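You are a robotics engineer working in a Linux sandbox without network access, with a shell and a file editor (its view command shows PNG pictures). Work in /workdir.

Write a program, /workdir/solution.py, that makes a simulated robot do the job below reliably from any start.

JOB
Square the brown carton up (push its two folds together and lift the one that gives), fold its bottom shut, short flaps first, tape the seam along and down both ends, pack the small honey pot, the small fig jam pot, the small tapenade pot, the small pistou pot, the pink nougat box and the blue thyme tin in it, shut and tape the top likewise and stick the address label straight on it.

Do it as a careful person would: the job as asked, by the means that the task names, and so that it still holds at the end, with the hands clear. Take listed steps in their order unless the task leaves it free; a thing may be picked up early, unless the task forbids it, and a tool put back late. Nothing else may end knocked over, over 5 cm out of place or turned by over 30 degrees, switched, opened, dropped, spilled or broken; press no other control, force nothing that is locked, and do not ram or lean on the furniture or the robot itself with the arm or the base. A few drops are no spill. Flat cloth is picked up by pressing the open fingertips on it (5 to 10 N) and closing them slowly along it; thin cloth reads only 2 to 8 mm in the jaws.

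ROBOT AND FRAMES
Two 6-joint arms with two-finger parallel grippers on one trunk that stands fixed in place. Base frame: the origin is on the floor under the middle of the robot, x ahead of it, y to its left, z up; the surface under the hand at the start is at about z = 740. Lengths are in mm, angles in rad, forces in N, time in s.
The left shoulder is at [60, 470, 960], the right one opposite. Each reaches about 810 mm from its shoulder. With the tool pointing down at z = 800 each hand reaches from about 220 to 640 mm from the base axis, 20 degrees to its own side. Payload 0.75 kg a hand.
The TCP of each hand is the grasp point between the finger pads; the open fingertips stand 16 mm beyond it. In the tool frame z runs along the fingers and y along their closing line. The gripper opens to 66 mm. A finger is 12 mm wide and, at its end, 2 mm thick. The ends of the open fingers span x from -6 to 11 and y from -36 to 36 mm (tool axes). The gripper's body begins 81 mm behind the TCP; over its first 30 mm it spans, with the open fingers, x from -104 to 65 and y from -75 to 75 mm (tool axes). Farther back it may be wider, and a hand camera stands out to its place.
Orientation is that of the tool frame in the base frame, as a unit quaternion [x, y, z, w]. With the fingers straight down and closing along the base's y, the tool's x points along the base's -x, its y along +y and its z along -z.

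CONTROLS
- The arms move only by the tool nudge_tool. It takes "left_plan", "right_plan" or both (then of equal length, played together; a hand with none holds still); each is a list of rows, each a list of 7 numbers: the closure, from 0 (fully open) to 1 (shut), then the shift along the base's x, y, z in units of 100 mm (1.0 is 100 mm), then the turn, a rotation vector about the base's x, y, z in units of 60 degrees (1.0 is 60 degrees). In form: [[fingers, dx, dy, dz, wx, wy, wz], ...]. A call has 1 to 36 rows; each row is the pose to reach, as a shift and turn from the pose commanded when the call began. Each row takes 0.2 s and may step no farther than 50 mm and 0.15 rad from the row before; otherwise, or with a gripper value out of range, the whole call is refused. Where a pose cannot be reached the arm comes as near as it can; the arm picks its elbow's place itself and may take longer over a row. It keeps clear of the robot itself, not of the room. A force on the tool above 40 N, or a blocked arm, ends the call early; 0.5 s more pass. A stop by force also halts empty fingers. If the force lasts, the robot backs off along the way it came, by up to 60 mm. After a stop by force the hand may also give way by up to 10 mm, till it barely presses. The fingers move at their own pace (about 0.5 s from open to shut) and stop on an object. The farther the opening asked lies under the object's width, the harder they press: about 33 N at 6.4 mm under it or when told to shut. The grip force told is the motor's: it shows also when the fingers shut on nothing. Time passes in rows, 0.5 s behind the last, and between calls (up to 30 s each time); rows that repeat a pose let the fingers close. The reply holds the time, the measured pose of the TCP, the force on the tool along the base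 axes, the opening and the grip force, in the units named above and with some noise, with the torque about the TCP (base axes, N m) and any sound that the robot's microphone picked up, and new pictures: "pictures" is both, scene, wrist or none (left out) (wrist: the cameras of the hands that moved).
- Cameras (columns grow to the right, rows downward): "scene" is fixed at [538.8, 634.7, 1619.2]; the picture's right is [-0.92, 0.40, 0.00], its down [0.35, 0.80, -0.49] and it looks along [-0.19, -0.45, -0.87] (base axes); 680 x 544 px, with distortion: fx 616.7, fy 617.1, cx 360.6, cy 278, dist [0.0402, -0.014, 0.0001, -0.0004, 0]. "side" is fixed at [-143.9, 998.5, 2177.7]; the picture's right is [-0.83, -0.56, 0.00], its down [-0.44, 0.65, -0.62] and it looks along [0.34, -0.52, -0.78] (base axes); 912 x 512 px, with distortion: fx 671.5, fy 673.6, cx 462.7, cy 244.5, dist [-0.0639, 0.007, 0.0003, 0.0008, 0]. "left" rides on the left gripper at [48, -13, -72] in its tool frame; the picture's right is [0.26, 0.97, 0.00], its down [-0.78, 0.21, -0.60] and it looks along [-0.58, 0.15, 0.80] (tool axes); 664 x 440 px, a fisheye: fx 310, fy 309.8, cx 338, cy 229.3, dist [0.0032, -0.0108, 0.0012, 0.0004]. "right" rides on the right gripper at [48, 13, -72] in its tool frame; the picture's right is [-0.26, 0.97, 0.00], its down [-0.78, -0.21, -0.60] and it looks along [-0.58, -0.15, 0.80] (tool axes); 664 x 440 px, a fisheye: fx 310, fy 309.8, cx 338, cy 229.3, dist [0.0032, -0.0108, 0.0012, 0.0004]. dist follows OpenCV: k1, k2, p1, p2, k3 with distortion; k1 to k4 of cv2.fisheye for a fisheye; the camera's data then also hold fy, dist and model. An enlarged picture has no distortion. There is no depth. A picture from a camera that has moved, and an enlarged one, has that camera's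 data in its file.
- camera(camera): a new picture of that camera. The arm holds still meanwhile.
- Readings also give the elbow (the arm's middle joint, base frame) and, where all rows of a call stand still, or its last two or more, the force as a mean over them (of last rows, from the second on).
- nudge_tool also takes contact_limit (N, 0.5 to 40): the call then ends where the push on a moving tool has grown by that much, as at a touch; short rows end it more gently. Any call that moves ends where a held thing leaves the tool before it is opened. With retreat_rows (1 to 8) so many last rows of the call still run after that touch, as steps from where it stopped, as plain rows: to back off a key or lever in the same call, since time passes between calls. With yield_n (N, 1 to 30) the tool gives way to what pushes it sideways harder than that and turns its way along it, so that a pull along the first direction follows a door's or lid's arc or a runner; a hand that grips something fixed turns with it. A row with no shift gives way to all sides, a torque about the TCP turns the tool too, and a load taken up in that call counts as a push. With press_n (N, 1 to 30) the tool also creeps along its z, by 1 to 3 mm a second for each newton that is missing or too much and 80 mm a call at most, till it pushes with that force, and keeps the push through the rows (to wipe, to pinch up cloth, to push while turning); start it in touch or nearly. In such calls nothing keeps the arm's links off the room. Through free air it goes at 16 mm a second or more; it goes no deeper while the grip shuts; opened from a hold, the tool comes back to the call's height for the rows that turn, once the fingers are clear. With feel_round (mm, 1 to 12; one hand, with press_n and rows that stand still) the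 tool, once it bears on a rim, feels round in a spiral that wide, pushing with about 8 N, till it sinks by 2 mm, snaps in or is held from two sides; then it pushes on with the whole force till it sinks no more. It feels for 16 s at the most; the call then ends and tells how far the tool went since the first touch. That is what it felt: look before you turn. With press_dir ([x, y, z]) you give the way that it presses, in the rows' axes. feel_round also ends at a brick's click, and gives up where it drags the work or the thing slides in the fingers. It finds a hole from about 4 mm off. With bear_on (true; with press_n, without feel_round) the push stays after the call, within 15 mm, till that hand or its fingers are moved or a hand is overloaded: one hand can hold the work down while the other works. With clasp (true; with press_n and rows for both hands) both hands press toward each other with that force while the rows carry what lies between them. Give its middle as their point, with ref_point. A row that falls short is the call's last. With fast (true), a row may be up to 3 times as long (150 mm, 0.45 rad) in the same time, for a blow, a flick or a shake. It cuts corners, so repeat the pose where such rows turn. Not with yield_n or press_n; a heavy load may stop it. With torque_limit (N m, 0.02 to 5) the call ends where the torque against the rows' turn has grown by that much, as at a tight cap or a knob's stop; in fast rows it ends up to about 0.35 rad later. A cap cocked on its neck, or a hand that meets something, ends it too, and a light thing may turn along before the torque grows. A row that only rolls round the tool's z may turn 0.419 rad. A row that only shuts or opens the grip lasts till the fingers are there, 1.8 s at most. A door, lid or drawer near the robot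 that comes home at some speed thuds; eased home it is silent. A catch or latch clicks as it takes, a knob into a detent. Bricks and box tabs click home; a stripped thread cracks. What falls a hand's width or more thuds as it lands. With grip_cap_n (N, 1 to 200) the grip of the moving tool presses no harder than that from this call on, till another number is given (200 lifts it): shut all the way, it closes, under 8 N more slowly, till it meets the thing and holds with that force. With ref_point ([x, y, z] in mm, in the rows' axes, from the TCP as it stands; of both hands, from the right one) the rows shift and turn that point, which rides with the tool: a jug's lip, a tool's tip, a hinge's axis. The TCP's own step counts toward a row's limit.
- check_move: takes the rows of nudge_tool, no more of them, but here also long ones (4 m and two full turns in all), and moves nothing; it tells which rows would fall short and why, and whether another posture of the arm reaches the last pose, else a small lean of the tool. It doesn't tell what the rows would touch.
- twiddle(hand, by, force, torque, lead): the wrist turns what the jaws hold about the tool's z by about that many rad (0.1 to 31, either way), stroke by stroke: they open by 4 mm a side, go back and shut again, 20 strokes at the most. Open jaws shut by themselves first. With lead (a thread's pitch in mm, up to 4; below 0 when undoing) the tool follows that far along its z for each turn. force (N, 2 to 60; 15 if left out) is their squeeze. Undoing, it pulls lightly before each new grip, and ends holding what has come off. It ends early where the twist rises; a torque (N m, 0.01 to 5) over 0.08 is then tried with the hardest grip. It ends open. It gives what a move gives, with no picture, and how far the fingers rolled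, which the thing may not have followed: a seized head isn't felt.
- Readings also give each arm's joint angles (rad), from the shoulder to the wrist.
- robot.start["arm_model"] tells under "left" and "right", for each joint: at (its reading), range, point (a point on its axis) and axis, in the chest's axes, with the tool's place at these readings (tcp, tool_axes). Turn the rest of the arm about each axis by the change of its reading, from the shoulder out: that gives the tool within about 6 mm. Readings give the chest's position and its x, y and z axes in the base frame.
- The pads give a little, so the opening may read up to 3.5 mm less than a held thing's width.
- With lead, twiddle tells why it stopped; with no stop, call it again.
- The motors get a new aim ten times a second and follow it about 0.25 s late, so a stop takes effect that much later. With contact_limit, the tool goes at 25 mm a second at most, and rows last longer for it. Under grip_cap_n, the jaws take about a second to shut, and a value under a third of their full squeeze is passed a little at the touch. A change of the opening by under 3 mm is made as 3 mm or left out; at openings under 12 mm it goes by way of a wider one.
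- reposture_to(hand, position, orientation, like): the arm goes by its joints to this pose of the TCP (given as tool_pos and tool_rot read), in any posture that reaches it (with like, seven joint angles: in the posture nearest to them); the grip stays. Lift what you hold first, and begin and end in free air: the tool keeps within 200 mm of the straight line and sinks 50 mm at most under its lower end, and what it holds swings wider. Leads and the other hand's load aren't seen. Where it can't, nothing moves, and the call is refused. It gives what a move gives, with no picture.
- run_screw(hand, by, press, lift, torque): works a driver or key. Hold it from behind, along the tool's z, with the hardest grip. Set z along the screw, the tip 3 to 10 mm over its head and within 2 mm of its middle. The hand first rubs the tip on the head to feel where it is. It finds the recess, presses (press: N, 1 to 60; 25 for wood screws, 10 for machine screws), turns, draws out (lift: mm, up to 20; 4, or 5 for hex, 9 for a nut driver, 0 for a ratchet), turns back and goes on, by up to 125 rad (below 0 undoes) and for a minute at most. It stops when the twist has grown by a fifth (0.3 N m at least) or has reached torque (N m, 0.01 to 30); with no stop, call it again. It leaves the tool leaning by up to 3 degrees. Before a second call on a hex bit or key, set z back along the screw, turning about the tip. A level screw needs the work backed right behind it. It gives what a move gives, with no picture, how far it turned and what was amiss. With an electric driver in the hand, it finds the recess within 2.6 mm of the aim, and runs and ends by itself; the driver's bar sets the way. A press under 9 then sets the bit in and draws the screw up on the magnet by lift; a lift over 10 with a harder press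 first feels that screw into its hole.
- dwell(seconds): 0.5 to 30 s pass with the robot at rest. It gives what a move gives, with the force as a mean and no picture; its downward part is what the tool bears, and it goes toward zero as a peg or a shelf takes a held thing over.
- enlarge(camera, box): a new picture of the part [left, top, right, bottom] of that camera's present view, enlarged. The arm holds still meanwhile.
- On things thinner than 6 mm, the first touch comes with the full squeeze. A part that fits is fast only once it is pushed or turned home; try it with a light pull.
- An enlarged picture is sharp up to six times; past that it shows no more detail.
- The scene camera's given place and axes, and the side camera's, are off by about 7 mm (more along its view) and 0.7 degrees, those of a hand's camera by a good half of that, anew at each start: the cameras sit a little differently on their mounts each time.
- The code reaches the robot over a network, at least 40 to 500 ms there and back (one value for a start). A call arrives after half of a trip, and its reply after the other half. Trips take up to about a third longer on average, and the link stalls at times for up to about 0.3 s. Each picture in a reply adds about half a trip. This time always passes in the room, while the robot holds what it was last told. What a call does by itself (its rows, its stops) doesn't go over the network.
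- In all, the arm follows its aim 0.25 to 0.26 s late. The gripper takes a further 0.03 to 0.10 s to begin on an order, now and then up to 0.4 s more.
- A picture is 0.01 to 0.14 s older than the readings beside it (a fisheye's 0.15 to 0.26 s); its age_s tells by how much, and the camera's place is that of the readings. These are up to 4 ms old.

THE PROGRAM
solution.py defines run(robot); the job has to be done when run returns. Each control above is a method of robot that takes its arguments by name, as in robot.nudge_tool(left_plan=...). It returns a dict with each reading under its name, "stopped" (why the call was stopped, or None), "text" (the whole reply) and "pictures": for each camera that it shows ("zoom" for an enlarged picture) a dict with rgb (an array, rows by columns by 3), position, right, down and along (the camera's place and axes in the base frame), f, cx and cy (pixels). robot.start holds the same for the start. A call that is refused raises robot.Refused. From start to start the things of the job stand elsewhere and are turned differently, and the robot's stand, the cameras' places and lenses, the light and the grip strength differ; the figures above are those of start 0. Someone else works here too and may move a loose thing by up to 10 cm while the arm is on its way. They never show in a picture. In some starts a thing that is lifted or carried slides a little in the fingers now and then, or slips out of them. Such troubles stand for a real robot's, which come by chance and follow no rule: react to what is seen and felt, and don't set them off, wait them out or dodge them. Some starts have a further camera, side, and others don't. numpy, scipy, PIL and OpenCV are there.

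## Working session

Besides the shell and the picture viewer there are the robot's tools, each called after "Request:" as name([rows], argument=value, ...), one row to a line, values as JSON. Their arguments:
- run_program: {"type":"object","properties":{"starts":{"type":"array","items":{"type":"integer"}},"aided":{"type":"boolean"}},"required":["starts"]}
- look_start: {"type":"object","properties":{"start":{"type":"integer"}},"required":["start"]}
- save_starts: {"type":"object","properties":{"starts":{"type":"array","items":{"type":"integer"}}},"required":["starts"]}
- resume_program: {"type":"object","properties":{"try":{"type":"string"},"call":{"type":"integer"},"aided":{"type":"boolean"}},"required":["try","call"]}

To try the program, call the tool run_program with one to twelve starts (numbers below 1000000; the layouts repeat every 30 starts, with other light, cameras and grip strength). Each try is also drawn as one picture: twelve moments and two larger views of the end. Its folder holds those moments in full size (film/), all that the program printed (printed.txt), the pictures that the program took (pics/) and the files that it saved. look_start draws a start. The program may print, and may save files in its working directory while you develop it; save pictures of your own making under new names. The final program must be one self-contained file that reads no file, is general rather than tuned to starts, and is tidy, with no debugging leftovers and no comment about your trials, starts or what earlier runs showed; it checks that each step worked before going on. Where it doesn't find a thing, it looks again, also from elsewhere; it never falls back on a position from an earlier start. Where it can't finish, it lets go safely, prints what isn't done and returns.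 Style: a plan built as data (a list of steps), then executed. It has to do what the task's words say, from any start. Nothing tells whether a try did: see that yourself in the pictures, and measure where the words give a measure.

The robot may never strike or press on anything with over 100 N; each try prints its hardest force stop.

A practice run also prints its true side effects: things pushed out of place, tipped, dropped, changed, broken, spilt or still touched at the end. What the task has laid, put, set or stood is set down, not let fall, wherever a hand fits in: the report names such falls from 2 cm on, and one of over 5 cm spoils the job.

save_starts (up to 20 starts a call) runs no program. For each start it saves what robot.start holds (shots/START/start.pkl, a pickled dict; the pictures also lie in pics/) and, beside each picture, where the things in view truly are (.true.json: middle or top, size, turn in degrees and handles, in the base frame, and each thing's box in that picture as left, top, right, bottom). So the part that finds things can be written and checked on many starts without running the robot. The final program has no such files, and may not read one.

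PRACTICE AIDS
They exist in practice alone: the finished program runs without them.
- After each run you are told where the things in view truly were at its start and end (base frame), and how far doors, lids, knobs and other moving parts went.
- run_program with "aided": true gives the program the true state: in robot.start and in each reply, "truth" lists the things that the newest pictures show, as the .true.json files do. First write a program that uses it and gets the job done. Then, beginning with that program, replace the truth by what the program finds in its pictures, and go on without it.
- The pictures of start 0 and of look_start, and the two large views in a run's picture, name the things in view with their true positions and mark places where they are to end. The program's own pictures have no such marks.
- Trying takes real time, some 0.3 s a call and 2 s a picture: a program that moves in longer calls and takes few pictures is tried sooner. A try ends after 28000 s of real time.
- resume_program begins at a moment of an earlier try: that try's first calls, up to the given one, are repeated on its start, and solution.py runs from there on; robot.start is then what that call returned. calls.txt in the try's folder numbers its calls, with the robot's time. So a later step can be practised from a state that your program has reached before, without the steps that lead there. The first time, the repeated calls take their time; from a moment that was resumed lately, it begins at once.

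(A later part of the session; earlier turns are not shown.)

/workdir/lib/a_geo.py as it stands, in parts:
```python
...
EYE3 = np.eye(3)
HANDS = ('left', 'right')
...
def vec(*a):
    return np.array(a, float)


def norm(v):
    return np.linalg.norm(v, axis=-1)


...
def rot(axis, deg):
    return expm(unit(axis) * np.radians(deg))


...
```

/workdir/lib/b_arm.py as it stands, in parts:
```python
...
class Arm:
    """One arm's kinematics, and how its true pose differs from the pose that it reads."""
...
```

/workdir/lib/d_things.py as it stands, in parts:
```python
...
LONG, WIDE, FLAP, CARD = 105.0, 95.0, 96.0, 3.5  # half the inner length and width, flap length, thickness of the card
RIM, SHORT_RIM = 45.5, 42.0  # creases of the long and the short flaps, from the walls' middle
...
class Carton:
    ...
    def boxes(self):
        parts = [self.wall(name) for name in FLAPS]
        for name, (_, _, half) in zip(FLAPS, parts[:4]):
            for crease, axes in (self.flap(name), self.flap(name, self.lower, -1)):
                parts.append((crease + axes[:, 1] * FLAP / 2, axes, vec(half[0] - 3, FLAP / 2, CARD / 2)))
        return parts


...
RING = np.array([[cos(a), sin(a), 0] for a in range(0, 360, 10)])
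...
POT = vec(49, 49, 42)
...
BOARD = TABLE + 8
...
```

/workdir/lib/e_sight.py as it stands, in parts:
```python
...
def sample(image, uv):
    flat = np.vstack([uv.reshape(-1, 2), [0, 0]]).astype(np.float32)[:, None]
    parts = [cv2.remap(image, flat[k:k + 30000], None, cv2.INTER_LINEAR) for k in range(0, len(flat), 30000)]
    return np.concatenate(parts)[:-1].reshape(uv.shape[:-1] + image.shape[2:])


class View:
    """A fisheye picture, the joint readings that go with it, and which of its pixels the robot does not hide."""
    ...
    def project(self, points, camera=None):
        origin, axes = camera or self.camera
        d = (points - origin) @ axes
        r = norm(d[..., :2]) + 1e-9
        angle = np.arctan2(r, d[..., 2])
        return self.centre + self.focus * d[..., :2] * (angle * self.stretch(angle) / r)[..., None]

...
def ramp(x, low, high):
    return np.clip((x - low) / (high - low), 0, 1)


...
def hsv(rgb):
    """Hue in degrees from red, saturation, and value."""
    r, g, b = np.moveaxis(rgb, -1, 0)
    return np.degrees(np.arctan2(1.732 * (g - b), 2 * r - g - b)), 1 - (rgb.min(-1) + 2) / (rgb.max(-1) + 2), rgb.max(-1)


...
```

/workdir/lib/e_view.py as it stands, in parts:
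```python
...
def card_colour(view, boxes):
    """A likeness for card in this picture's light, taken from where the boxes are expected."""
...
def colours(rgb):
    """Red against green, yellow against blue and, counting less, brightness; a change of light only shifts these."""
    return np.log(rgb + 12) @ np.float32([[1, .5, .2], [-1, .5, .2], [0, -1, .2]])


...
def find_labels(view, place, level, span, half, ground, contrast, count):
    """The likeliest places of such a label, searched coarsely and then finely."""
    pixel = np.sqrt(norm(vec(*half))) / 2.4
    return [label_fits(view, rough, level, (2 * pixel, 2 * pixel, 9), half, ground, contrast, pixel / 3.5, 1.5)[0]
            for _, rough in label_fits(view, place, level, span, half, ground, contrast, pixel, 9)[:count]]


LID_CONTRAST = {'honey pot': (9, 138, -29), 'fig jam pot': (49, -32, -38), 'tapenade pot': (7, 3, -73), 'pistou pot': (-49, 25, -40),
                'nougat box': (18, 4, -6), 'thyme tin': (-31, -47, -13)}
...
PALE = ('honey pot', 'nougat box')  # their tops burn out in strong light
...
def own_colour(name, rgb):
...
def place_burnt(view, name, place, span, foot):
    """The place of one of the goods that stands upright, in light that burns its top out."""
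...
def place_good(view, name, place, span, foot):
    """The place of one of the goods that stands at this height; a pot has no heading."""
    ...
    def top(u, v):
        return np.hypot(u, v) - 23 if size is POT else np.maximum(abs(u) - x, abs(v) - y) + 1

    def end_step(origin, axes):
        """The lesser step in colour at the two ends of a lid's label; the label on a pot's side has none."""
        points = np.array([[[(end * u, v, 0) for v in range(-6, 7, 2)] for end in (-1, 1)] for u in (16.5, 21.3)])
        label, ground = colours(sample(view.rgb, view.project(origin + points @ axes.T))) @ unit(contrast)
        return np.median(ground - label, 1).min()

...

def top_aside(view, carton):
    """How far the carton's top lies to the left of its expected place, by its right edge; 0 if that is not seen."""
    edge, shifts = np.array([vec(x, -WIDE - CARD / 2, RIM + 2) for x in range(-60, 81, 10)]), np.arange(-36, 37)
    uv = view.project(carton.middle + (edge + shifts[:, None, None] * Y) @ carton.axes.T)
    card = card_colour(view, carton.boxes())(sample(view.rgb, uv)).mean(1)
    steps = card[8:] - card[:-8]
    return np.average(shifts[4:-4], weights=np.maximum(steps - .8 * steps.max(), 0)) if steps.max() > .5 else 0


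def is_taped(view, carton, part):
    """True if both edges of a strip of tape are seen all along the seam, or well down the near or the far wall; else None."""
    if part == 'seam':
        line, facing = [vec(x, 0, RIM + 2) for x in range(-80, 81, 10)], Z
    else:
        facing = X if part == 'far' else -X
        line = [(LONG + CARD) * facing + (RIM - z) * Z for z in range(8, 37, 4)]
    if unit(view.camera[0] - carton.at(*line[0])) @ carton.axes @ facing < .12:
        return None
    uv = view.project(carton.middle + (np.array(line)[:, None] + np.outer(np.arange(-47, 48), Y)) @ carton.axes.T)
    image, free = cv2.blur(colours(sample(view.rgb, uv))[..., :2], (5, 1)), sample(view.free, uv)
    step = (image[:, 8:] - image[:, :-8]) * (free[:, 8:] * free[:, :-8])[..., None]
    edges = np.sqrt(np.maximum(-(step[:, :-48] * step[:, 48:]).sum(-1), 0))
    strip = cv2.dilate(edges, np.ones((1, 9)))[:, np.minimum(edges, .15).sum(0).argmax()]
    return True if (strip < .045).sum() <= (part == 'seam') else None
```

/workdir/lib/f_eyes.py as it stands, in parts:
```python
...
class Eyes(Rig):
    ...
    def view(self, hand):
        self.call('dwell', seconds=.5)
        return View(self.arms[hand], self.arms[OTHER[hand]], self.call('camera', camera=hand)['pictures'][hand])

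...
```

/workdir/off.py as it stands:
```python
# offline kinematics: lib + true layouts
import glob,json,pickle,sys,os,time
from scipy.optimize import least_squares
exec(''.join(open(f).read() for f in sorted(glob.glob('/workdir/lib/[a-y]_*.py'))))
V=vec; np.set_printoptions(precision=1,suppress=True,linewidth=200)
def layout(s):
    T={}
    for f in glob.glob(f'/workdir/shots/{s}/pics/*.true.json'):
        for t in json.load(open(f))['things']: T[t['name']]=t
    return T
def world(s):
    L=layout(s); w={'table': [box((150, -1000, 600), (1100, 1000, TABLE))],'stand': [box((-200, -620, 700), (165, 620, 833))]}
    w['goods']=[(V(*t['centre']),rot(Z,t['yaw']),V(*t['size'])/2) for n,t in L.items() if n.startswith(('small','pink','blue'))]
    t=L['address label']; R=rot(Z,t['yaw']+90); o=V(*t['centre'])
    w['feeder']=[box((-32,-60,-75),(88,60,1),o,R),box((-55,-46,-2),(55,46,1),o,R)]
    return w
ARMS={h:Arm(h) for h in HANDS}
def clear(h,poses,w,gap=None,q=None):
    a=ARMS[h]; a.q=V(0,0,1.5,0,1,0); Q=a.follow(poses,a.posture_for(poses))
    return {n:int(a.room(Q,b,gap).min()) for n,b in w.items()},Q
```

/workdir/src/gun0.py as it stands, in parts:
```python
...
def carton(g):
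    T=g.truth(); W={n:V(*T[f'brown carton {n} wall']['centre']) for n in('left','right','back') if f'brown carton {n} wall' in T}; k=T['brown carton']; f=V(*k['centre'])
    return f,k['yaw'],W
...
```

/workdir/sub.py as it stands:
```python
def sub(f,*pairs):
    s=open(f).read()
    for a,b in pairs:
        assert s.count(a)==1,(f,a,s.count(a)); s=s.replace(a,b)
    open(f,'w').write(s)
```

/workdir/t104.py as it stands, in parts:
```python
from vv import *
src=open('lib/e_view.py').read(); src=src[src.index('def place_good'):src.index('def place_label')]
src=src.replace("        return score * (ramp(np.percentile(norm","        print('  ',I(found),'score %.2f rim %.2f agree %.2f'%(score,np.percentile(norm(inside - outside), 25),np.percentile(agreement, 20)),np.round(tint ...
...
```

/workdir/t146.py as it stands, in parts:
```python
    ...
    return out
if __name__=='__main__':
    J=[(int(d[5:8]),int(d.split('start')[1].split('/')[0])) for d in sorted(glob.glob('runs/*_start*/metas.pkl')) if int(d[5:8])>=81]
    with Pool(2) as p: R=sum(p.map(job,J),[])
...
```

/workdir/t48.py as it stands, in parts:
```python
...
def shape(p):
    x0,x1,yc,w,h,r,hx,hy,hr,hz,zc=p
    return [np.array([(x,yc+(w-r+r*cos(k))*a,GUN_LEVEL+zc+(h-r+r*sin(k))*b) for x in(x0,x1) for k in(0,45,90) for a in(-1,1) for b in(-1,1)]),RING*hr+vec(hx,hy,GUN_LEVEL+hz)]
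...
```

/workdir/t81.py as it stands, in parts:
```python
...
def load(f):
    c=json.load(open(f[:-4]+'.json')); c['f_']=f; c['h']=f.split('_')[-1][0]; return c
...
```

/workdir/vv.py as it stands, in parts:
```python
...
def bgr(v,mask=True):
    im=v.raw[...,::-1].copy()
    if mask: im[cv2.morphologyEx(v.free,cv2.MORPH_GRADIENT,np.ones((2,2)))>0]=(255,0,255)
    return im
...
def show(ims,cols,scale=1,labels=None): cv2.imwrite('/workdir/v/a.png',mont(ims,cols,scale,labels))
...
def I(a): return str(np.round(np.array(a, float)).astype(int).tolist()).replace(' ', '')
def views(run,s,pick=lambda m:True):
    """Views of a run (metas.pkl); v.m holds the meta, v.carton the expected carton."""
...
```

```bash
cd /workdir; export OMP_NUM_THREADS=1; sed -n '/^class View/,/^def /p' lib/e_sight.py | cut -c1-170 | sed -n 4,30p; cat > t147.py <<'E'
from vv import *
R=pickle.load(open('/tmp/top.pkl','rb'))
def new(view, carton):
    edge, shifts = np.array([vec(x, -WIDE - CARD / 2, RIM + 2) for x in range(-90, 81, 5)]), np.arange(-36, 37)
    uv = view.project(carton.middle + (edge + shifts[:, None, None] * Y) @ carton.axes.T)
    card, free = card_colour(view, carton.boxes())(sample(view.rgb, uv)), sample(view.free, uv) > .99
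    seen = free[8:] & free[:-8]
    steps = ((card[8:] - card[:-8]) * seen).sum(1) / np.maximum(seen.sum(1), 8)
    return (np.average(shifts[4:-4], weights=np.maximum(steps - .8 * steps.max(), 0)) if steps.max() > .5 else 0), steps.max()
def strip(view,carton):
    line=[vec(x,0,RIM+2) for x in range(-70,81,10)]
    uv = view.project(carton.middle + (np.array(line)[:, None] + np.outer(np.arange(-62, 63), Y)) @ carton.axes.T)
    image, free = cv2.blur(colours(sample(view.rgb, uv))[..., :2], (5, 1)), sample(view.free, uv)
    step = (image[:, 8:] - image[:, :-8]) * (free[:, 8:] * free[:, :-8])[..., None]
    e = np.sqrt(np.maximum(-(step[:, :-48] * step[:, 48:]).sum(-1), 0)).mean(0)
    return np.average(np.arange(len(e))-34,weights=np.maximum(e-.8*e.max(),0)+1e-9), e.max()
for top in(False,True):
    for k in(0,1):
        S=[(*new(v,v.carton),t,*strip(v,v.carton)) for a,kk,tp,t,v in R if tp==top and kk%2==k]
        print(top,k,'unseen',sum(s[0]==0 for s in S),' '.join('%.0f(%.1f)/%.0f'%s[:3]+('/%.0f(%.2f)'%s[3:] if k else '') for s in S))
V_=views(138,12002,lambda m:m['tag']=='top'); v=V_[-1]; m=v.m
A={h:Arm(h) for h in HANDS}
for h in HANDS:
    for k in('q','gap','errors','cargo','grip'): setattr(A[h],k,m[k][h])
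for f in ('runs/138_start12002/pics/252_left.png','runs/137_start12002/pics/252_left.png','runs/139_start12002/pics/256_left.png','runs/137_start12002/pics/353_left.png','runs/137_start12002/pics/454_left.png','runs/137_start12002/pics/554_left.png'):
    w=View(A['left'],A['right'],{**m['pic'],'rgb':cv2.imread(f)[...,::-1]}); print(f[5:8],f[-12:-9],'%.0f(%.1f)'%new(w,v.carton),'%.0f(%.2f)'%strip(w,v.carton))
E
python3 t147.py
```

```text
    def __init__(self, arm, other, picture):
        self.arm, self.q = arm, arm.q
        p, R = arm.read_pose(arm.q)
        self.mount = R.T @ (picture['position'] - p), R.T @ np.array([picture[k] for k in ('right', 'down', 'along')]).T
        self.focus, self.centre, self.dist = vec(picture['f'], picture['fy']), vec(picture['cx'], picture['cy']), picture['dist']
        self.rgb = cv2.GaussianBlur(picture['rgb'].astype(np.float32), (0, 0), .7)
        self.camera = self.pose()
        self.free = np.ones(self.rgb.shape[:2], np.float32)
        self.grid = np.stack(np.meshgrid(*[np.arange(1.5, n, 4) for n in self.free.shape[::-1]]), -1)
        p, R = arm.pose()
        fingers = [(p + R @ c, R, half + 1.5) for name, (c, _, half) in hand_boxes(arm.side, arm.gap).items() if 'finger' in name]
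        own = self.covered(fingers) & (cv2.erode(self.rgb.max(-1), np.ones((7, 7)))[2::4, 2::4] < 100)
        self.hide(own | self.covered(other.boxes()) | (norm(self.grid - self.centre) > 1.04 * self.focus[0]))

    def covered(self, boxes, others=()):
        """Which points of the picture's grid show one of these boxes, with none of the others before it."""
        eye, rays = self.camera[0], self.rays(self.grid.reshape(-1, 2))
        return (cast(eye, rays, boxes) < cast(eye, rays, others)).reshape(self.grid.shape[:2])

    def hide(self, points):
        self.free = self.free * cv2.resize(np.float32(~points), self.free.shape[::-1], interpolation=cv2.INTER_NEAREST)

    def pose(self, errors=None):
        e = self.arm.errors if errors is None else errors
        p, R = self.arm.pose(self.q, e)
        return p + R @ (self.mount[0] + e[12:15]), R @ expm(np.radians(e[15:18])) @ self.mount[1]

False 0 unseen 0 5(0.9)/4 -1(0.8)/-1 -3(0.9)/-2 -1(0.9)/-1 1(0.8)/2 -1(0.9)/-2 -1(0.9)/-0 -0(0.7)/-0 -1(0.8)/-0 3(0.9)/3 4(0.8)/4 -3(0.8)/-2 -1(0.8)/-1 -1(0.7)/-2 0(0.8)/-1
False 1 unseen 0 7(0.8)/21/23(0.50) -3(0.7)/-1/-2(0.21) -4(0.7)/-2/-2(0.53) -2(0.9)/-2/-2(0.38) 2(0.9)/1/1(0.29) 8(0.7)/7/8(0.31) -2(0.6)/-1/-2(0.33) 1(0.6)/-1/-1(0.43) -0(0.7)/-1/-2(0.13) 3(0.6)/3/2(0.55) 6(0.6)/4/4(0.65) -1(0.6)/-2/-2(0.53) -3(0.7)/-2/-2(0.55) -4(0.6)/-3/-3(0.41) -2(0.9)/-1/-0(0.40)
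True 0 unseen 0 -1(0.9)/-1 -1(0.8)/1 -2(0.9)/-0 -0(0.9)/0 -0(0.8)/1 -2(0.9)/-1 0(0.6)/0 -3(0.8)/-0 0(1.0)/1 -0(0.9)/2 -2(1.0)/1 -2(0.8)/-1 1(0.8)/2 -2(1.0)/-0 -1(0.9)/-0
True 1 unseen 0 0(1.0)/-1/-0(0.59) 0(0.8)/1/-0(0.23) 0(0.8)/-0/-1(0.52) 1(0.8)/0/-1(0.40) 1(0.8)/1/1(0.30) -2(0.8)/-1/-2(0.35) 1(0.6)/0/0(0.46) 0(0.7)/-0/-2(0.14) 1(1.0)/1/1(0.54) 1(0.9)/2/0(0.59) -1(1.0)/1/-1(0.19) -0(1.0)/-1/-2(0.54) 2(1.0)/2/1(0.55) -0(1.0)/-0/-1(0.55) 0(0.8)/-0/-1(0.44)
138 252 -2(0.9) -0(0.40)
137 252 -3(0.7) 7(0.39)
139 256 -7(0.6) 12(0.36)
137 353 -2(0.7) 22(0.34)
137 454 0(0.6) 21(0.35)
137 554 7(0.8) 21(0.35)
```

```bash
cd /workdir; export OMP_NUM_THREADS=1; python3 - <<'E'
from sub import sub
sub('lib/e_view.py',
('''def top_aside(view, carton):
    """How far the carton's top lies to the left of its expected place, by its right edge; 0 if that is not seen."""
''','''def tape_edges(view, carton, line, reach):
    """For each point of a line on the carton, how clearly both edges of a strip of tape show, if that lies up to reach mm beside it."""
    uv = view.project(carton.middle + (np.array(line)[:, None] + np.outer(np.arange(-28 - reach, 29 + reach), Y)) @ carton.axes.T)
    image, free = cv2.blur(colours(sample(view.rgb, uv))[..., :2], (5, 1)), sample(view.free, uv)
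    step = (image[:, 8:] - image[:, :-8]) * (free[:, 8:] * free[:, :-8])[..., None]
    return np.sqrt(np.maximum(-(step[:, :-48] * step[:, 48:]).sum(-1), 0))


def top_aside(view, carton):
    """How far the carton's top lies to the left of its expected place, by the tape on it or else by its right edge; 0 if neither is seen."""
    strip = np.median(tape_edges(view, carton, [vec(x, 0, RIM + 2) for x in range(-70, 61, 10)], 36), 0)
    if strip.max() > .08:
        return np.average(np.arange(-36, 37), weights=np.maximum(strip - .8 * strip.max(), 0))
'''),
('''    uv = view.project(carton.middle + (np.array(line)[:, None] + np.outer(np.arange(-47, 48), Y)) @ carton.axes.T)
    image, free = cv2.blur(colours(sample(view.rgb, uv))[..., :2], (5, 1)), sample(view.free, uv)
    step = (image[:, 8:] - image[:, :-8]) * (free[:, 8:] * free[:, :-8])[..., None]
    edges = np.sqrt(np.maximum(-(step[:, :-48] * step[:, 48:]).sum(-1), 0))
    strip = cv2.dilate''','''    edges = tape_edges(view, carton, line, 19)
    strip = cv2.dilate'''))
E
cat > t148.py <<'E'
from vv import *
R=pickle.load(open('/tmp/top.pkl','rb'))
sc=lambda v,c:np.median(tape_edges(v,c,[vec(x,0,RIM+2) for x in range(-70,61,10)],36),0).max()
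for top in(False,True):
    for k in(0,1):
        print(top,k,' '.join('%.0f/%.0f(%.2f)'%(top_aside(v,v.carton),t,sc(v,v.carton)) for a,kk,tp,t,v in R if tp==top and kk%2==k))
V_=views(138,12002,lambda m:m['tag']=='top')
for v,fs in ((V_[-1],(252,353,454,554,654)),(V_[0],(246,))):
  m=v.m; A={h:Arm(h) for h in HANDS}
  for h in HANDS:
    for k in('q','gap','errors','cargo','grip'): setattr(A[h],k,m[k][h])
  for f in fs:
    w=View(A['left'],A['right'],{**m['pic'],'rgb':cv2.imread('runs/137_start12002/pics/%d_left.png'%f)[...,::-1]}); print(f,'%.0f(%.2f)'%(top_aside(w,v.carton),sc(w,v.carton)),end=' ')
E
python3 t148.py; echo; sed -n '/^def own_colour/,/^def place_fallen/p' lib/e_view.py | cut -c1-175 | head -120; grep -n -E '^(GOODS|POT|PALE|LIKE|HUES|TINTS)' -A3 lib/d_things.py lib/e_view.py | cut -c1-200 | head -30
```

```text
False 0 5/4(0.02) -0/-1(0.00) -3/-2(0.00) -1/-1(0.00) 2/2(0.00) -1/-2(0.00) -0/-0(0.00) 0/-0(0.00) -0/-0(0.02) 3/3(0.00) 4/4(0.00) -2/-2(0.00) 0/-1(0.00) -1/-2(0.00) 1/-1(0.00)
False 1 23/21(0.52) -2/-1(0.21) -1/-2(0.51) -2/-2(0.33) 1/1(0.24) 8/7(0.29) -1/-1(0.31) -1/-1(0.29) -2/-1(0.13) 3/3(0.49) 4/4(0.60) -2/-2(0.46) -2/-2(0.42) -3/-3(0.36) -0/-1(0.35)
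True 0 -1/-1(0.00) -1/1(0.00) -2/-0(0.00) 0/0(0.02) -0/1(0.00) -3/-1(0.00) 0/0(0.00) -2/-0(0.01) 0/1(0.00) -0/2(0.00) -2/1(0.02) -2/-1(0.00) 1/2(0.76) -2/-0(0.00) -1/-0(0.00)
True 1 -0/-1(0.50) -1/1(0.22) -1/-0(0.47) -1/0(0.34) 1/1(0.25) -2/-1(0.32) 0/0(0.34) -2/-0(0.14) 1/1(0.44) 0/2(0.51) -1/1(0.18) -2/-1(0.43) 1/2(0.49) -1/-0(0.44) -1/-0(0.38)
252 7(0.36) 353 23(0.36) 454 21(0.36) 554 21(0.36) 654 20(0.36) 246 2(0.00) 
def own_colour(name, rgb):
    (hue, saturation, value), (middle, tolerance, least) = hsv(rgb), BODY_COLOUR[name]
    near = ramp(abs(wrap(hue - middle)) - tolerance, 6, 0)
    if least:
        return near * ramp(saturation * np.sqrt(value / 255) - least, -.04, 0)
    grey = ramp(saturation, .3, .15) * ramp((rgb[..., 2] - rgb[..., 0]) / (value + 30), .13, .08)
    return np.maximum(near, grey) * ramp(value, 150, 120)


def burnt(rgb):
    return .8 * ramp(rgb.min(-1), 225, 245)


def paper(rgb):
    warm = np.maximum(ramp(rgb[..., 0] - rgb.max(-1), -14, -5), ramp(rgb[..., 1:].min(-1), 238, 250))
    return .7 * warm * ramp(rgb.min(-1) / (rgb.max(-1) + 30), .55, .75)


def place_body(view, name, place, span, foot, attitudes, white):
    """The middle and the axes of one of the goods, by its outline. It rests at this height in one of these attitudes,
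    and shows its own colour and this kind of white."""
    size = GOODS[name]
    corners = POT_SKIN if size is POT else np.array([*product((-.5, .5), repeat=3)]) * size

    def like(rgb):
        return np.maximum(own_colour(name, rgb), white(rgb))

    def fit(attitude, turn):
        def edges(x):
            return contour((view.camera[0] - frame(x, 0)[0]) @ rot(Z, x[2]), corners @ attitude.T + height * Z)

        height = foot + abs(attitude[2]) @ size / 2
        share, found = match_edges(view, edges, like, vec(*place[:2], turn), (span, span, 0), 7)
        points, _, out = moved(edges(found), found)
        coloured = own_colour(name, sample(view.rgb, view.project(points - 2.5 * out))).mean() > .2
        return share * (coloured or span <= 30), vec(*found[:2], height), rot(Z, found[2]) @ attitude

    share, *pose = max((fit(attitude, turn) for attitude in attitudes for turn in range(0, 180, 180 if size is POT and attitude is EYE3 else 15)),
                       key=lambda option: option[0])
    return pose if share > .62 else None


def place_burnt(view, name, place, span, foot):
    """The place of one of the goods that stands upright, in light that burns its top out."""
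    pose = place_body(view, name, place, span, foot, [EYE3], burnt)
    if pose is None:
        return None
    top = sample(view.rgb[..., :2].min(-1), view.project(pose[0] + GOODS[name] * Z / 2 + 18 * RING))
    return vec(*pose[0][:2], heading(pose[1][:, 0])) if (top > 238).mean() > (.75 if span > 50 else .3) else None


def place_good(view, name, place, span, foot):
    """The place of one of the goods that stands at this height; a pot has no heading."""
    size, half, contrast = GOODS[name], LID_LABEL.get(name, (18.5, 10.5)), LID_CONTRAST[name]
    x, y = size[:2] / 2
    rim, edge = np.stack([RING * 23.7, RING]) if size is POT else rectangle(x, y, 0, 5)[[0, 2]], rectangle(*half, 0, 3)[[0, 2]]
    edge = edge[:, edge[1, :, int(size is POT)] != 0]

    def top(u, v):
        return np.hypot(u, v) - 23 if size is POT else np.maximum(abs(u) - x, abs(v) - y) + 1

    def end_step(origin, axes):
        """The lesser step in colour at the two ends of a lid's label; the label on a pot's side has none."""
        points = np.array([[[(end * u, v, 0) for v in range(-6, 7, 2)] for end in (-1, 1)] for u in (16.5, 21.3)])
        label, ground = colours(sample(view.rgb, view.project(origin + points @ axes.T))) @ unit(contrast)
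        return np.median(ground - label, 1).min()

    def judge(score, found):
        """The correlation, marked down unless a rim lies all round, the label is white, and the top's colour begins at its edges."""
        origin, axes = frame(found, foot + size[2])
        uv = [view.project(origin + (points + d * out) @ axes.T) for points, out in (rim, edge) for d in (-3.3, 3.3)]
        inside, outside, label, ground = (colours(sample(view.rgb, p)) for p in uv)
        tint, steps, agreement = np.median(label, 0), (ground - label) @ unit(contrast), unit(ground - label + 1e-6) @ unit(contrast)
        if name in PALE and (own_colour(name, sample(view.rgb, uv[3])).mean() < .2 or np.percentile(steps, 20) < .0009 * norm(vec(*contrast))):
            return 0
        if size is POT and end_step(origin, axes) < .13 * np.median(steps):
            return 0
        return score * (ramp(np.percentile(norm(inside - outside), 25), .04, .12) * ramp(np.percentile(agreement, 20), .5, .94)
                        * ramp(abs(tint[0] - .07), .33, .21) * ramp(abs(tint[1] - .2), .45, .3) * ramp(sample(view.free, uv[0]).mean(), .5, .8))

    fits = find_labels(view, vec(*place[:2], 0), foot + size[2], (span, span, 90), half, top, contrast, 2 + span // 50)
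    score, found = max((judge(*fit), fit[1]) for fit in fits)
    if score < (.38 if span > 50 else .3):
        found = place_burnt(view, name, place, span, foot) if name in PALE else None
    return None if found is None else vec(*found[:2], wrap(found[2], 180) * (size is not POT))


def place_fallen(view, name, place, span, foot, lid):
lib/d_things.py:82:POT = vec(49, 49, 42)
lib/d_things.py:83:POT_SKIN = np.vstack([radius * RING[::2] + end * z * Z for radius, z in ((24.5, 16), (22.6, 21)) for end in (-1, 1)])
lib/d_things.py:84:GOODS = {'honey pot': POT, 'fig jam pot': POT, 'tapenade pot': POT, 'pistou pot': POT,
lib/d_things.py-85-         'nougat box': vec(70, 40, 28), 'thyme tin': vec(62, 45, 34)}
lib/d_things.py-86-BOARD = TABLE + 8
lib/d_things.py-87-
--
lib/e_view.py:208:PALE = ('honey pot', 'nougat box')  # their tops burn out in strong light
lib/e_view.py-209-# Each one's hue, the tolerance on it, and how vivid it is at least; the tapenade pot is dark, and its lid grey.
lib/e_view.py-210-BODY_COLOUR = {'honey pot': (47, 14, .07), 'fig jam pot': (-38, 28, .13), 'tapenade pot': (20, 45, 0),
lib/e_view.py-211-               'pistou pot': (96, 24, .3), 'nougat box': (-8, 22, .07), 'thyme tin': (-161, 23, .24)}
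```

```bash
cd /workdir; export OMP_NUM_THREADS=1; cat > t149.py <<'E'
from vv import *
Vs=views(138,12007,lambda m:any(a[0]=='good' and a[1]=='honey pot' for a in m.get('asked',[]))); out=[]
for v in Vs:
    m=v.m; g=m['gauge']; p=rot(Z,g[2])@V(499,408,790)+V(*g[:2],0); a=[a for a in m['asked'] if a[1]=='honey pot'][0]
    uv=v.project(p[None])[0]; x,y=np.round(uv).astype(int); im=cv2.copyMakeBorder(bgr(v,False),60,60,60,60,0)[y+20:y+100,x+20:x+100]
    top=sample(v.rgb,v.project(p+20*RING)); h,s,val=hsv(top)
    print(v.n,I(a[2]),a[3],'dist %.0f'%norm(p-v.camera[0]),'lid',I(np.median(top,0)),'hue %.0f sat %.2f'%(np.median(h),np.median(s)),'label',I(np.median(sample(v.rgb,v.project(p+8*RING)),0)),'own %.2f'%own_colour('honey pot',top).mean(),place_good(v,*a[1:]),place_good(v,'honey pot',V(*p[:2],0),20,BOARD))
    if im.shape[:2]==(80,80): out.append(cv2.resize(im,None,fx=3,fy=3,interpolation=cv2.INTER_CUBIC))
show(out[:12],6)
E
python3 t149.py; sed -n '/    def survey/,/^    def /p;/    def see_good/,/^    def /p;/    def find(/,/^    def /p' lib/f_eyes.py | cut -c1-175; sed -n 200,208p lib/e_view.py | cut -c1-175;  sed -n '/^def find_labels/,/^def /p' lib/e_view.py lib/e_sight.py | cut -c1-175
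```

```text
65 [430,410,0] 200 dist 439 lid [248,234,205] hue 42 sat 0.18 label [250,244,229] own 1.00 None [499.5 409.8  -0. ]
68 [430,410,0] 200 dist 475 lid [216,204,175] hue 42 sat 0.19 label [219,212,197] own 1.00 None None
71 [430,410,0] 200 dist 492 lid [253,243,214] hue 45 sat 0.16 label [254,251,236] own 1.00 None [498.8 411.6  -0. ]
74 [430,410,0] 200 dist 584 lid [253,241,211] hue 43 sat 0.17 label [255,250,235] own 1.00 None None
77 [430,410,0] 200 dist 605 lid [238,229,194] hue 44 sat 0.19 label [244,236,220] own 1.00 None None
80 [430,410,0] 200 dist 492 lid [251,235,204] hue 42 sat 0.19 label [253,244,228] own 1.00 None [498.4 410.5   0. ]
83 [430,410,0] 200 dist 589 lid [223,215,190] hue 45 sat 0.15 label [227,221,207] own 1.00 None None
96 [403,354,2] 200 dist 454 lid [241,229,202] hue 42 sat 0.17 label [242,236,222] own 1.00 None None
99 [403,354,2] 200 dist 465 lid [254,249,214] hue 53 sat 0.16 label [254,254,242] own 1.00 None [499.2 409.5   0. ]
102 [403,354,2] 200 dist 528 lid [248,237,209] hue 44 sat 0.16 label [250,244,229] own 1.00 None [498.8 412.2   0. ]
105 [403,354,2] 200 dist 593 lid [253,242,212] hue 44 sat 0.16 label [255,252,237] own 1.00 None [478.  404.7   0. ]
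108 [403,354,2] 200 dist 582 lid [244,234,198] hue 44 sat 0.19 label [249,242,226] own 1.00 None [498.5 410.    0. ]
111 [403,354,2] 200 dist 481 lid [239,225,195] hue 42 sat 0.19 label [241,233,217] own 1.00 None None
115 [403,354,2] 200 dist 626 lid [242,235,208] hue 48 sat 0.14 label [247,240,225] own 1.00 None None
    def find(self, what, measure, hand, point, azimuth, elevation, distance):
        """Look from one direction after another till measure makes something of a view."""
        for turn, rise, farther in ((0, 0, 1), (-55, -10, 1.1), (50, -15, 1.1), (0, 15, 1.4), (-80, -25, 1.4), (-120, 5, 1.2), (20, -30, 1.3)):
            try:
                found = measure(self.look(hand, point, azimuth + turn, min(elevation + rise, 88), distance * farther))
            except Trouble:
                continue
            if found is not None:
                return found
        raise Trouble(f'{what} is not to be seen')

    def calibrate(self):
    def survey(self):
        """Find the label on its feeder, the tape gun, and the goods on their board."""
        self.label = self.find('the label', lambda view: place_label(view, vec(500, -290, 0), (130, 110, 35)), 'right', vec(500, -285, LABEL_TOP), 180, 70, 420)
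        self.things['feeder'] = feeder_boxes(self.label)
        self.see_gun(self.label + vec(80, -190, 0), (110, 80, 35), 380)
        for name in GOODS:
            if name not in self.goods:
                self.see_good(name, np.mean([*self.goods.values()], 0) if self.goods else vec(430, 410, 0), 420)
        self.spots = [place[:2] for place in self.goods.values()]
        middle, size, turn = cv2.minAreaRect(np.float32(self.spots))
        half = vec(*size) / 2 + 45
        self.things['board'] = [box((*-half, 0), (*half, BOARD - TABLE), *frame((*middle, turn)))]
        del self.things['unknown']

    def expect(self, carton):
    def see_good(self, name, place, distance):
        """Find one of the goods near a place, and note where the others are that are not packed yet."""
        def hidden(view, other):
            return sample(view.free, view.project(25 * RING + vec(*self.goods[other][:2], BOARD + GOODS[other][2]))).min() < .5

        def measure(view):
            known = [other for other in self.goods if other != name]
            seen = {other: place_good(view, other, self.goods.get(other, place), 120 if other in known else 200, BOARD)
                    for other in GOODS if other not in self.packed and not (other in known and hidden(view, other))}
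            seen = {other: found for other, found in seen.items() if found is not None}
            seen = {other: found for other, found in seen.items()
                    if other not in PALE or sum(norm((found - p)[:2]) < 30 for p in seen.values()) == 1}
            for other, found in seen.items():
                self.goods[other], self.things[other] = found, [good_box(other, found)]
            return seen.get(name)

        return self.find(f'the {name}', measure, 'left', vec(*place[:2], BOARD + 30), 170, 70, distance)

    def on_board(self, place):
    pixel = np.sqrt(norm(vec(*half))) / 2.4
    return [label_fits(view, rough, level, (2 * pixel, 2 * pixel, 9), half, ground, contrast, pixel / 3.5, 1.5)[0]
            for _, rough in label_fits(view, place, level, span, half, ground, contrast, pixel, 9)[:count]]


LID_CONTRAST = {'honey pot': (9, 138, -29), 'fig jam pot': (49, -32, -38), 'tapenade pot': (7, 3, -73), 'pistou pot': (-49, 25, -40),
                'nougat box': (18, 4, -6), 'thyme tin': (-31, -47, -13)}
LID_LABEL = {'nougat box': (14, 18), 'thyme tin': (12.5, 20)}
PALE = ('honey pot', 'nougat box')  # their tops burn out in strong light
def find_labels(view, place, level, span, half, ground, contrast, count):
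    """The likeliest places of such a label, searched coarsely and then finely."""
    pixel = np.sqrt(norm(vec(*half))) / 2.4
    return [label_fits(view, rough, level, (2 * pixel, 2 * pixel, 9), half, ground, contrast, pixel / 3.5, 1.5)[0]
            for _, rough in label_fits(view, place, level, span, half, ground, contrast, pixel, 9)[:count]]


LID_CONTRAST = {'honey pot': (9, 138, -29), 'fig jam pot': (49, -32, -38), 'tapenade pot': (7, 3, -73), 'pistou pot': (-49, 25, -40),
                'nougat box': (18, 4, -6), 'thyme tin': (-31, -47, -13)}
LID_LABEL = {'nougat box': (14, 18), 'thyme tin': (12.5, 20)}
PALE = ('honey pot', 'nougat box')  # their tops burn out in strong light
# Each one's hue, the tolerance on it, and how vivid it is at least; the tapenade pot is dark, and its lid grey.
BODY_COLOUR = {'honey pot': (47, 14, .07), 'fig jam pot': (-38, 28, .13), 'tapenade pot': (20, 45, 0),
               'pistou pot': (96, 24, .3), 'nougat box': (-8, 22, .07), 'thyme tin': (-161, 23, .24)}


def own_colour(name, rgb):
```

View /workdir/v/a.png

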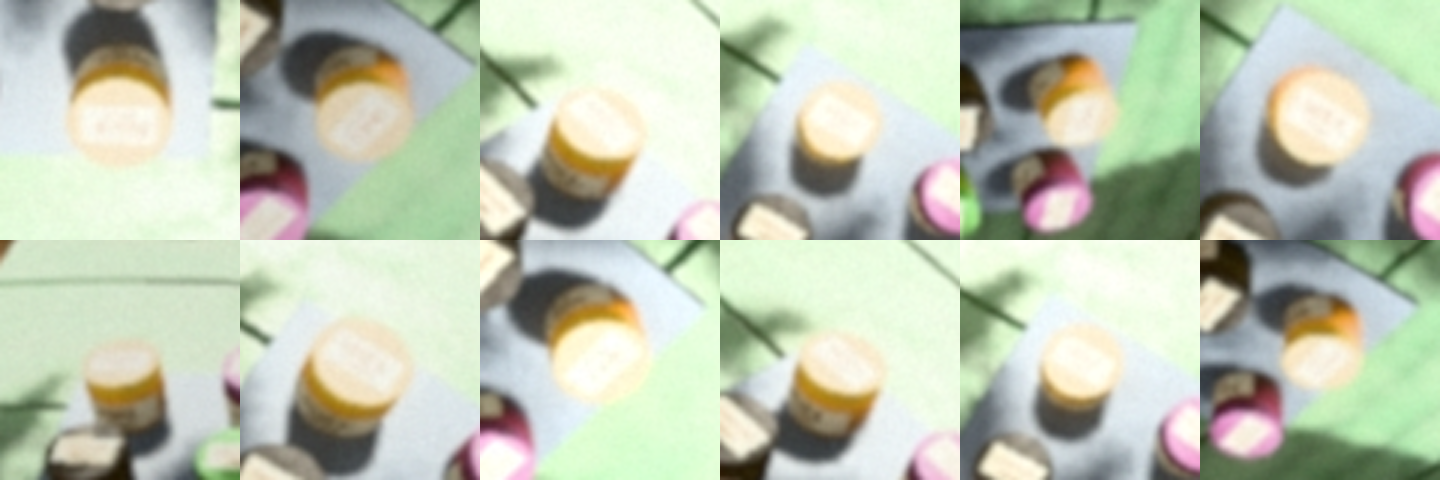

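```bash
cd /workdir; export OMP_NUM_THREADS=1; sed -n '/^def match_edges/,/^def /p;/^def colours/,/^def /p' lib/e_view.py lib/e_sight.py | cut -c1-175; cat > t150.py <<'E'
from vv import *
import off
Vs=views(138,12007,lambda m:any(a[0]=='good' and a[1]=='honey pot' for a in m.get('asked',[]))); name='honey pot'
src=open('lib/e_view.py').read(); b=src[src.index('def place_body'):src.index('def place_burnt')].replace('return pose if share > .62 else None','return share,pose'); G=dict(vars(off)); exec(b,G)
for v in Vs:
    m=v.m; g=m['gauge']; p=rot(Z,g[2])@V(499,408,790)+V(*g[:2],0); a=[a for a in m['asked'] if a[1]==name][0]
    s,pose=G['place_body'](v,name,a[2],200,BOARD,[EYE3],burnt); s2,pose2=G['place_body'](v,name,V(*p[:2],0),20,BOARD,[EYE3],burnt)
    half,contrast=(18.5,10.5),LID_CONTRAST[name]
    fits=find_labels(v,vec(*a[2][:2],0),790,(200,200,90),half,lambda u,w:np.hypot(u,w)-23,contrast,6)
    near=[(round(float(sc),2),k) for k,(sc,f) in enumerate(fits) if norm(f[:2]-p[:2])<8]
    print(v.n,'wide %.2f'%s,I((pose[0]-p)[:2]),'near %.2f'%s2,I((pose2[0]-p)[:2]),'labels',near,'best %.2f'%max(f[0] for f in fits),'p99',I(np.percentile(v.rgb.reshape(-1,3),99,0)))
E
python3 t150.py; ls t10[0-9].py t11[0-9].py 2>/dev/null | tr '\n' ' '; ls runs/*/metas.pkl | wc -l
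```

```text
def match_edges(view, edges, like, place, span, width):
    """The share of a thing's edges that is found, and its place near the given one. The edges are a function of the place."""
    def measure(x, reach):
        own = edges(x)
        matches.append(Match(view, moved(own, x), like, reach))
        return lambda x: matches[-1].misfit(moved(own, x)[0])

    matches = []
    found = refine(search(view, edges(place), like, place, span, width), vec(15, 15, 8), measure, (16, 12, 8, 6, 4, 3, 3))
    return matches[-1].share * (matches[-1].count > 25), found


def fit_edges(*args):
def colours(rgb):
    """Red against green, yellow against blue and, counting less, brightness; a change of light only shifts these."""
    return np.log(rgb + 12) @ np.float32([[1, .5, .2], [-1, .5, .2], [0, -1, .2]])


def label_fits(view, place, level, span, half, ground, contrast, pixel, step):
65 wide 0.56 [-74,-3] near 0.90 [3,-1] labels [(0.73, 0)] best 0.73 p99 [253,253,237]
68 wide 0.75 [-81,-4] near 0.90 [2,-1] labels [(0.74, 0)] best 0.74 p99 [220,219,203]
71 wide 0.71 [-80,-3] near 0.83 [2,0] labels [(0.7, 0)] best 0.70 p99 [255,255,238]
74 wide 0.60 [-79,-8] near 0.58 [-19,-6] labels [(0.69, 0)] best 0.69 p99 [255,255,240]
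77 wide 0.85 [-82,-4] near 0.88 [2,-1] labels [(0.66, 0)] best 0.66 p99 [245,241,223]
80 wide 0.65 [-80,-5] near 0.96 [2,-1] labels [(0.76, 0)] best 0.76 p99 [255,254,225]
83 wide 0.52 [4,1] near 0.52 [4,1] labels [(0.62, 1)] best 0.62 p99 [227,228,202]
96 wide 0.64 [-80,-4] near 0.88 [2,0] labels [(0.71, 0)] best 0.71 p99 [248,247,229]
99 wide 0.81 [-80,-4] near 0.87 [3,-2] labels [(0.8, 0)] best 0.80 p99 [255,255,250]
102 wide 0.77 [-80,-3] near 0.83 [2,1] labels [(0.69, 0)] best 0.69 p99 [254,252,228]
105 wide 0.44 [-75,-4] near 0.69 [-19,-7] labels [(0.68, 0)] best 0.68 p99 [255,255,242]
108 wide 0.69 [-81,-5] near 0.92 [2,-1] labels [(0.71, 0)] best 0.71 p99 [250,248,237]
111 wide 0.52 [-80,-4] near 0.96 [2,-1] labels [(0.75, 0)] best 0.75 p99 [246,240,216]
115 wide 0.79 [-78,-1] near 0.60 [-19,-5] labels [(0.6, 0)] best 0.60 p99 [245,246,218]
t100.py t101.py t102.py t103.py t104.py t105.py t106.py t107.py t108.py t109.py t110.py t111.py t112.py t113.py t114.py t115.py t116.py t117.py t118.py t119.py 140
```

```bash
cd /workdir; export OMP_NUM_THREADS=1; cat > t151.py <<'E'
from vv import *
import off
from multiprocessing import Pool
src=open('lib/e_view.py').read(); b=src[src.index('def place_good'):src.index('def place_fallen')]
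b=b.replace("        if name in PALE and (own","""        F.append(dict(found=found,score=score,own=own_colour(name, sample(view.rgb, uv[3])).mean(),step=np.percentile(steps,20)/norm(vec(*contrast)),end=end_step(origin,axes)/np.median(steps) if size is POT else 1,
            rim=np.percentile(norm(inside - outside), 25),agree=np.percentile(agreement,20),tint=ramp(abs(tint[0] - .07), .33, .21) * ramp(abs(tint[1] - .2), .45, .3),free=ramp(sample(view.free, uv[0]).mean(), .5, .8),
            lid=np.median(sample(view.rgb,uv[3]),0),label=np.median(sample(view.rgb,uv[2]),0),p99=np.percentile(view.rgb[::3,::3].reshape(-1,3),99,0)))
        if name in PALE and (own""").replace("found = place_burnt(view, name, place, span, foot) if name in PALE else None","found = None")
G=dict(vars(off)); G['F']=[]; exec(b,G)
def job(a):
    out=[]
    try: Vs=views(*a,lambda m:any(x[0]=='good' and x[1] in PALE and x[4]==BOARD for x in m.get('asked',[])) and m['truth'])
    except Exception as e: return out
    for v in Vs:
        m=v.m; g=m['gauge']
        for x in m['asked']:
            if x[0]=='good' and x[1] in PALE and x[4]==BOARD:
                t=[t for n,t in m['truth'].items() if n.endswith(x[1])]
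                p=rot(Z,g[2])@V(*t[0]['centre'])+V(*g[:2],0) if t else None
                G['F'].clear(); r=G['place_good'](v,*x[1:]); out.append(dict(a=a,n=v.n,name=x[1],span=x[3],p=p,tilt=t and t[0].get('tilt',0),r=r,F=list(G['F'])))
    return out
if __name__=='__main__':
    J=[(int(d[5:8]),int(d.split('start')[1].split('/')[0])) for d in sorted(glob.glob('runs/*_start*/metas.pkl')) if int(d[5:8])>=73]
    with Pool(2) as p: R=sum(p.map(job,J,1),[])
    pickle.dump(R,open('/tmp/pale.pkl','wb')); print(len(R))
E
time python3 t151.py; cat > t152.py <<'E'
from vv import *
R=pickle.load(open('/tmp/pale.pkl','rb'))
def sc(f): return f['score']*ramp(f['rim'],.04,.12)*ramp(f['agree'],.5,.94)*f['tint']*f['free']*(f['own']>=.2)*(f['end']>=.13)
print('views',len(R),'found',sum(r['r'] is not None for r in R))
for r in R:
    for f in r['F']:
        if sc(f)>(.38 if r['span']>50 else .3) and f['step']<.0009:
            d=999 if r['p'] is None else norm((f['found']-r['p'])[:2])
            print('TRUE ' if d<8 else 'FALSE',*r['a'],r['n'],r['name'][:3],r['span'],'d %.0f sc %.2f step %.1f agree %.2f own %.1f'%(d,sc(f),f['step']*1e4,f['agree'],f['own']),I(f['lid']),I(f['label']),I(f['p99']),'old',r['r'] is not None)
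print([('%.2f'%max(sc(f) for f in r['F']),'%.2f'%max(r['F'],key=lambda f:f['score'])['rim']) for r in R if r['a']==(138,12007) and r['name']=='honey pot'])
E
python3 t152.py | sort | cut -c1-210 | head -60
```

```text
946
FALSE 99 6016 179 hon 120 d 8 sc 0.71 step 3.1 agree 1.00 own 0.7 [254,254,239] [255,255,254] [255,255,255] old False
TRUE  100 6016 287 hon 200 d 3 sc 0.48 step 0.9 agree 0.98 own 0.4 [255,254,243] [254,254,254] [255,255,255] old False
TRUE  102 6016 287 hon 200 d 3 sc 0.59 step 1.4 agree 0.99 own 0.5 [255,255,242] [255,255,255] [255,255,255] old False
TRUE  102 6016 292 hon 30 d 4 sc 0.51 step 0.3 agree 0.97 own 0.5 [255,254,236] [255,255,255] [255,255,255] old False
TRUE  110 5029 403 hon 30 d 1 sc 0.35 step 7.5 agree 0.93 own 0.8 [248,238,195] [254,253,237] [255,254,242] old False
TRUE  110 5029 437 hon 30 d 1 sc 0.33 step 6.5 agree 0.93 own 0.8 [249,239,201] [254,253,239] [255,254,233] old False
TRUE  115 6016 287 hon 200 d 3 sc 0.59 step 1.4 agree 0.99 own 0.5 [255,255,242] [255,255,255] [255,255,255] old False
TRUE  115 6016 292 hon 30 d 4 sc 0.54 step 0.4 agree 0.95 own 0.5 [255,255,235] [255,255,255] [255,255,255] old False
TRUE  115 6016 302 hon 200 d 4 sc 0.51 step 0.7 agree 0.99 own 0.4 [255,255,246] [254,254,254] [255,255,255] old False
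TRUE  115 6016 307 hon 30 d 4 sc 0.60 step 2.4 agree 1.00 own 0.6 [255,255,228] [254,255,254] [255,255,255] old False
TRUE  115 6016 382 hon 200 d 3 sc 0.83 step 7.0 agree 1.00 own 1.0 [254,254,225] [255,255,254] [255,255,255] old False
TRUE  115 6016 387 hon 30 d 3 sc 0.57 step 0.6 agree 0.94 own 0.7 [255,255,232] [255,254,254] [255,255,255] old False
TRUE  138 12007 105 hon 200 d 2 sc 0.51 step 5.1 agree 0.91 own 1.0 [254,242,213] [255,253,236] [255,255,242] old False
TRUE  138 12007 108 hon 200 d 2 sc 0.70 step 5.2 agree 0.94 own 1.0 [247,234,203] [250,243,225] [250,248,237] old False
TRUE  138 12007 111 hon 200 d 2 sc 0.74 step 6.2 agree 0.93 own 1.0 [240,225,195] [242,236,221] [246,240,215] old False
TRUE  138 12007 65 hon 200 d 3 sc 0.60 step 5.9 agree 0.92 own 1.0 [249,235,206] [251,247,231] [253,253,237] old False
TRUE  138 12007 68 hon 200 d 2 sc 0.73 step 6.0 agree 0.93 own 1.0 [217,204,177] [219,214,198] [220,219,203] old False
TRUE  138 12007 74 hon 200 d 2 sc 0.55 step 5.5 agree 0.91 own 1.0 [254,241,212] [255,252,235] [255,255,240] old False
TRUE  138 12007 80 hon 200 d 2 sc 0.73 step 6.2 agree 0.93 own 1.0 [252,236,204] [254,248,231] [255,254,225] old False
TRUE  138 12007 96 hon 200 d 2 sc 0.53 step 5.5 agree 0.93 own 1.0 [242,228,201] [243,238,224] [248,247,229] old False
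TRUE  138 12007 99 hon 200 d 2 sc 0.63 step 6.4 agree 0.99 own 1.0 [254,249,216] [255,255,243] [255,255,249] old False
TRUE  73 11 65 hon 200 d 5 sc 0.54 step 7.7 agree 0.96 own 1.0 [249,217,158] [250,231,203] [255,250,239] old False
TRUE  73 20 68 hon 120 d 2 sc 0.80 step 8.9 agree 0.95 own 1.0 [241,213,175] [244,227,208] [252,237,221] old False
TRUE  83 7 65 hon 200 d 2 sc 0.50 step 8.1 agree 0.97 own 1.0 [253,219,139] [255,241,211] [255,255,239] old False
TRUE  83 7 68 hon 200 d 2 sc 0.53 step 8.5 agree 0.96 own 1.0 [253,219,141] [255,245,215] [255,255,239] old False
TRUE  92 5038 322 nou 120 d 1 sc 0.50 step 5.1 agree 0.96 own 0.8 [241,225,222] [240,233,227] [241,228,220] old False
TRUE  99 6016 100 hon 200 d 6 sc 0.67 step 2.5 agree 0.99 own 0.5 [254,254,240] [255,255,254] [255,255,255] old False
TRUE  99 6016 112 hon 120 d 4 sc 0.61 step 2.3 agree 0.99 own 0.3 [255,255,243] [254,254,254] [255,255,255] old False
TRUE  99 6016 144 hon 120 d 4 sc 0.72 step 4.2 agree 1.00 own 0.9 [254,254,235] [254,255,254] [255,255,255] old False
TRUE  99 6016 147 hon 120 d 8 sc 0.61 step 1.6 agree 0.99 own 0.2 [255,255,244] [255,255,254] [255,255,255] old False
TRUE  99 6016 170 hon 120 d 6 sc 0.84 step 7.2 agree 1.00 own 1.0 [254,254,225] [255,254,254] [255,255,255] old False
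TRUE  99 6016 176 hon 120 d 4 sc 0.68 step 2.9 agree 1.00 own 0.5 [255,255,241] [255,255,254] [255,255,255] old False
TRUE  99 6016 182 hon 120 d 4 sc 0.70 step 3.2 agree 0.99 own 0.6 [254,254,240] [255,255,254] [255,255,255] old False
TRUE  99 6016 214 hon 120 d 4 sc 0.69 step 2.6 agree 1.00 own 0.6 [254,255,241] [254,254,254] [255,255,255] old False
[('0.60', '0.11'), ('0.73', '0.14'), ('0.27', '0.07'), ('0.55', '0.11'), ('0.00', '0.12'), ('0.73', '0.16'), ('0.18', '0.01'), ('0.53', '0.10'), ('0.63', '0.10'), ('0.33', '0.08'), ('0.51', '0.10'), ('0.70', '0
views 946 found 642
real	4m28.983s
user	8m33.600s
sys	0m2.016s
```

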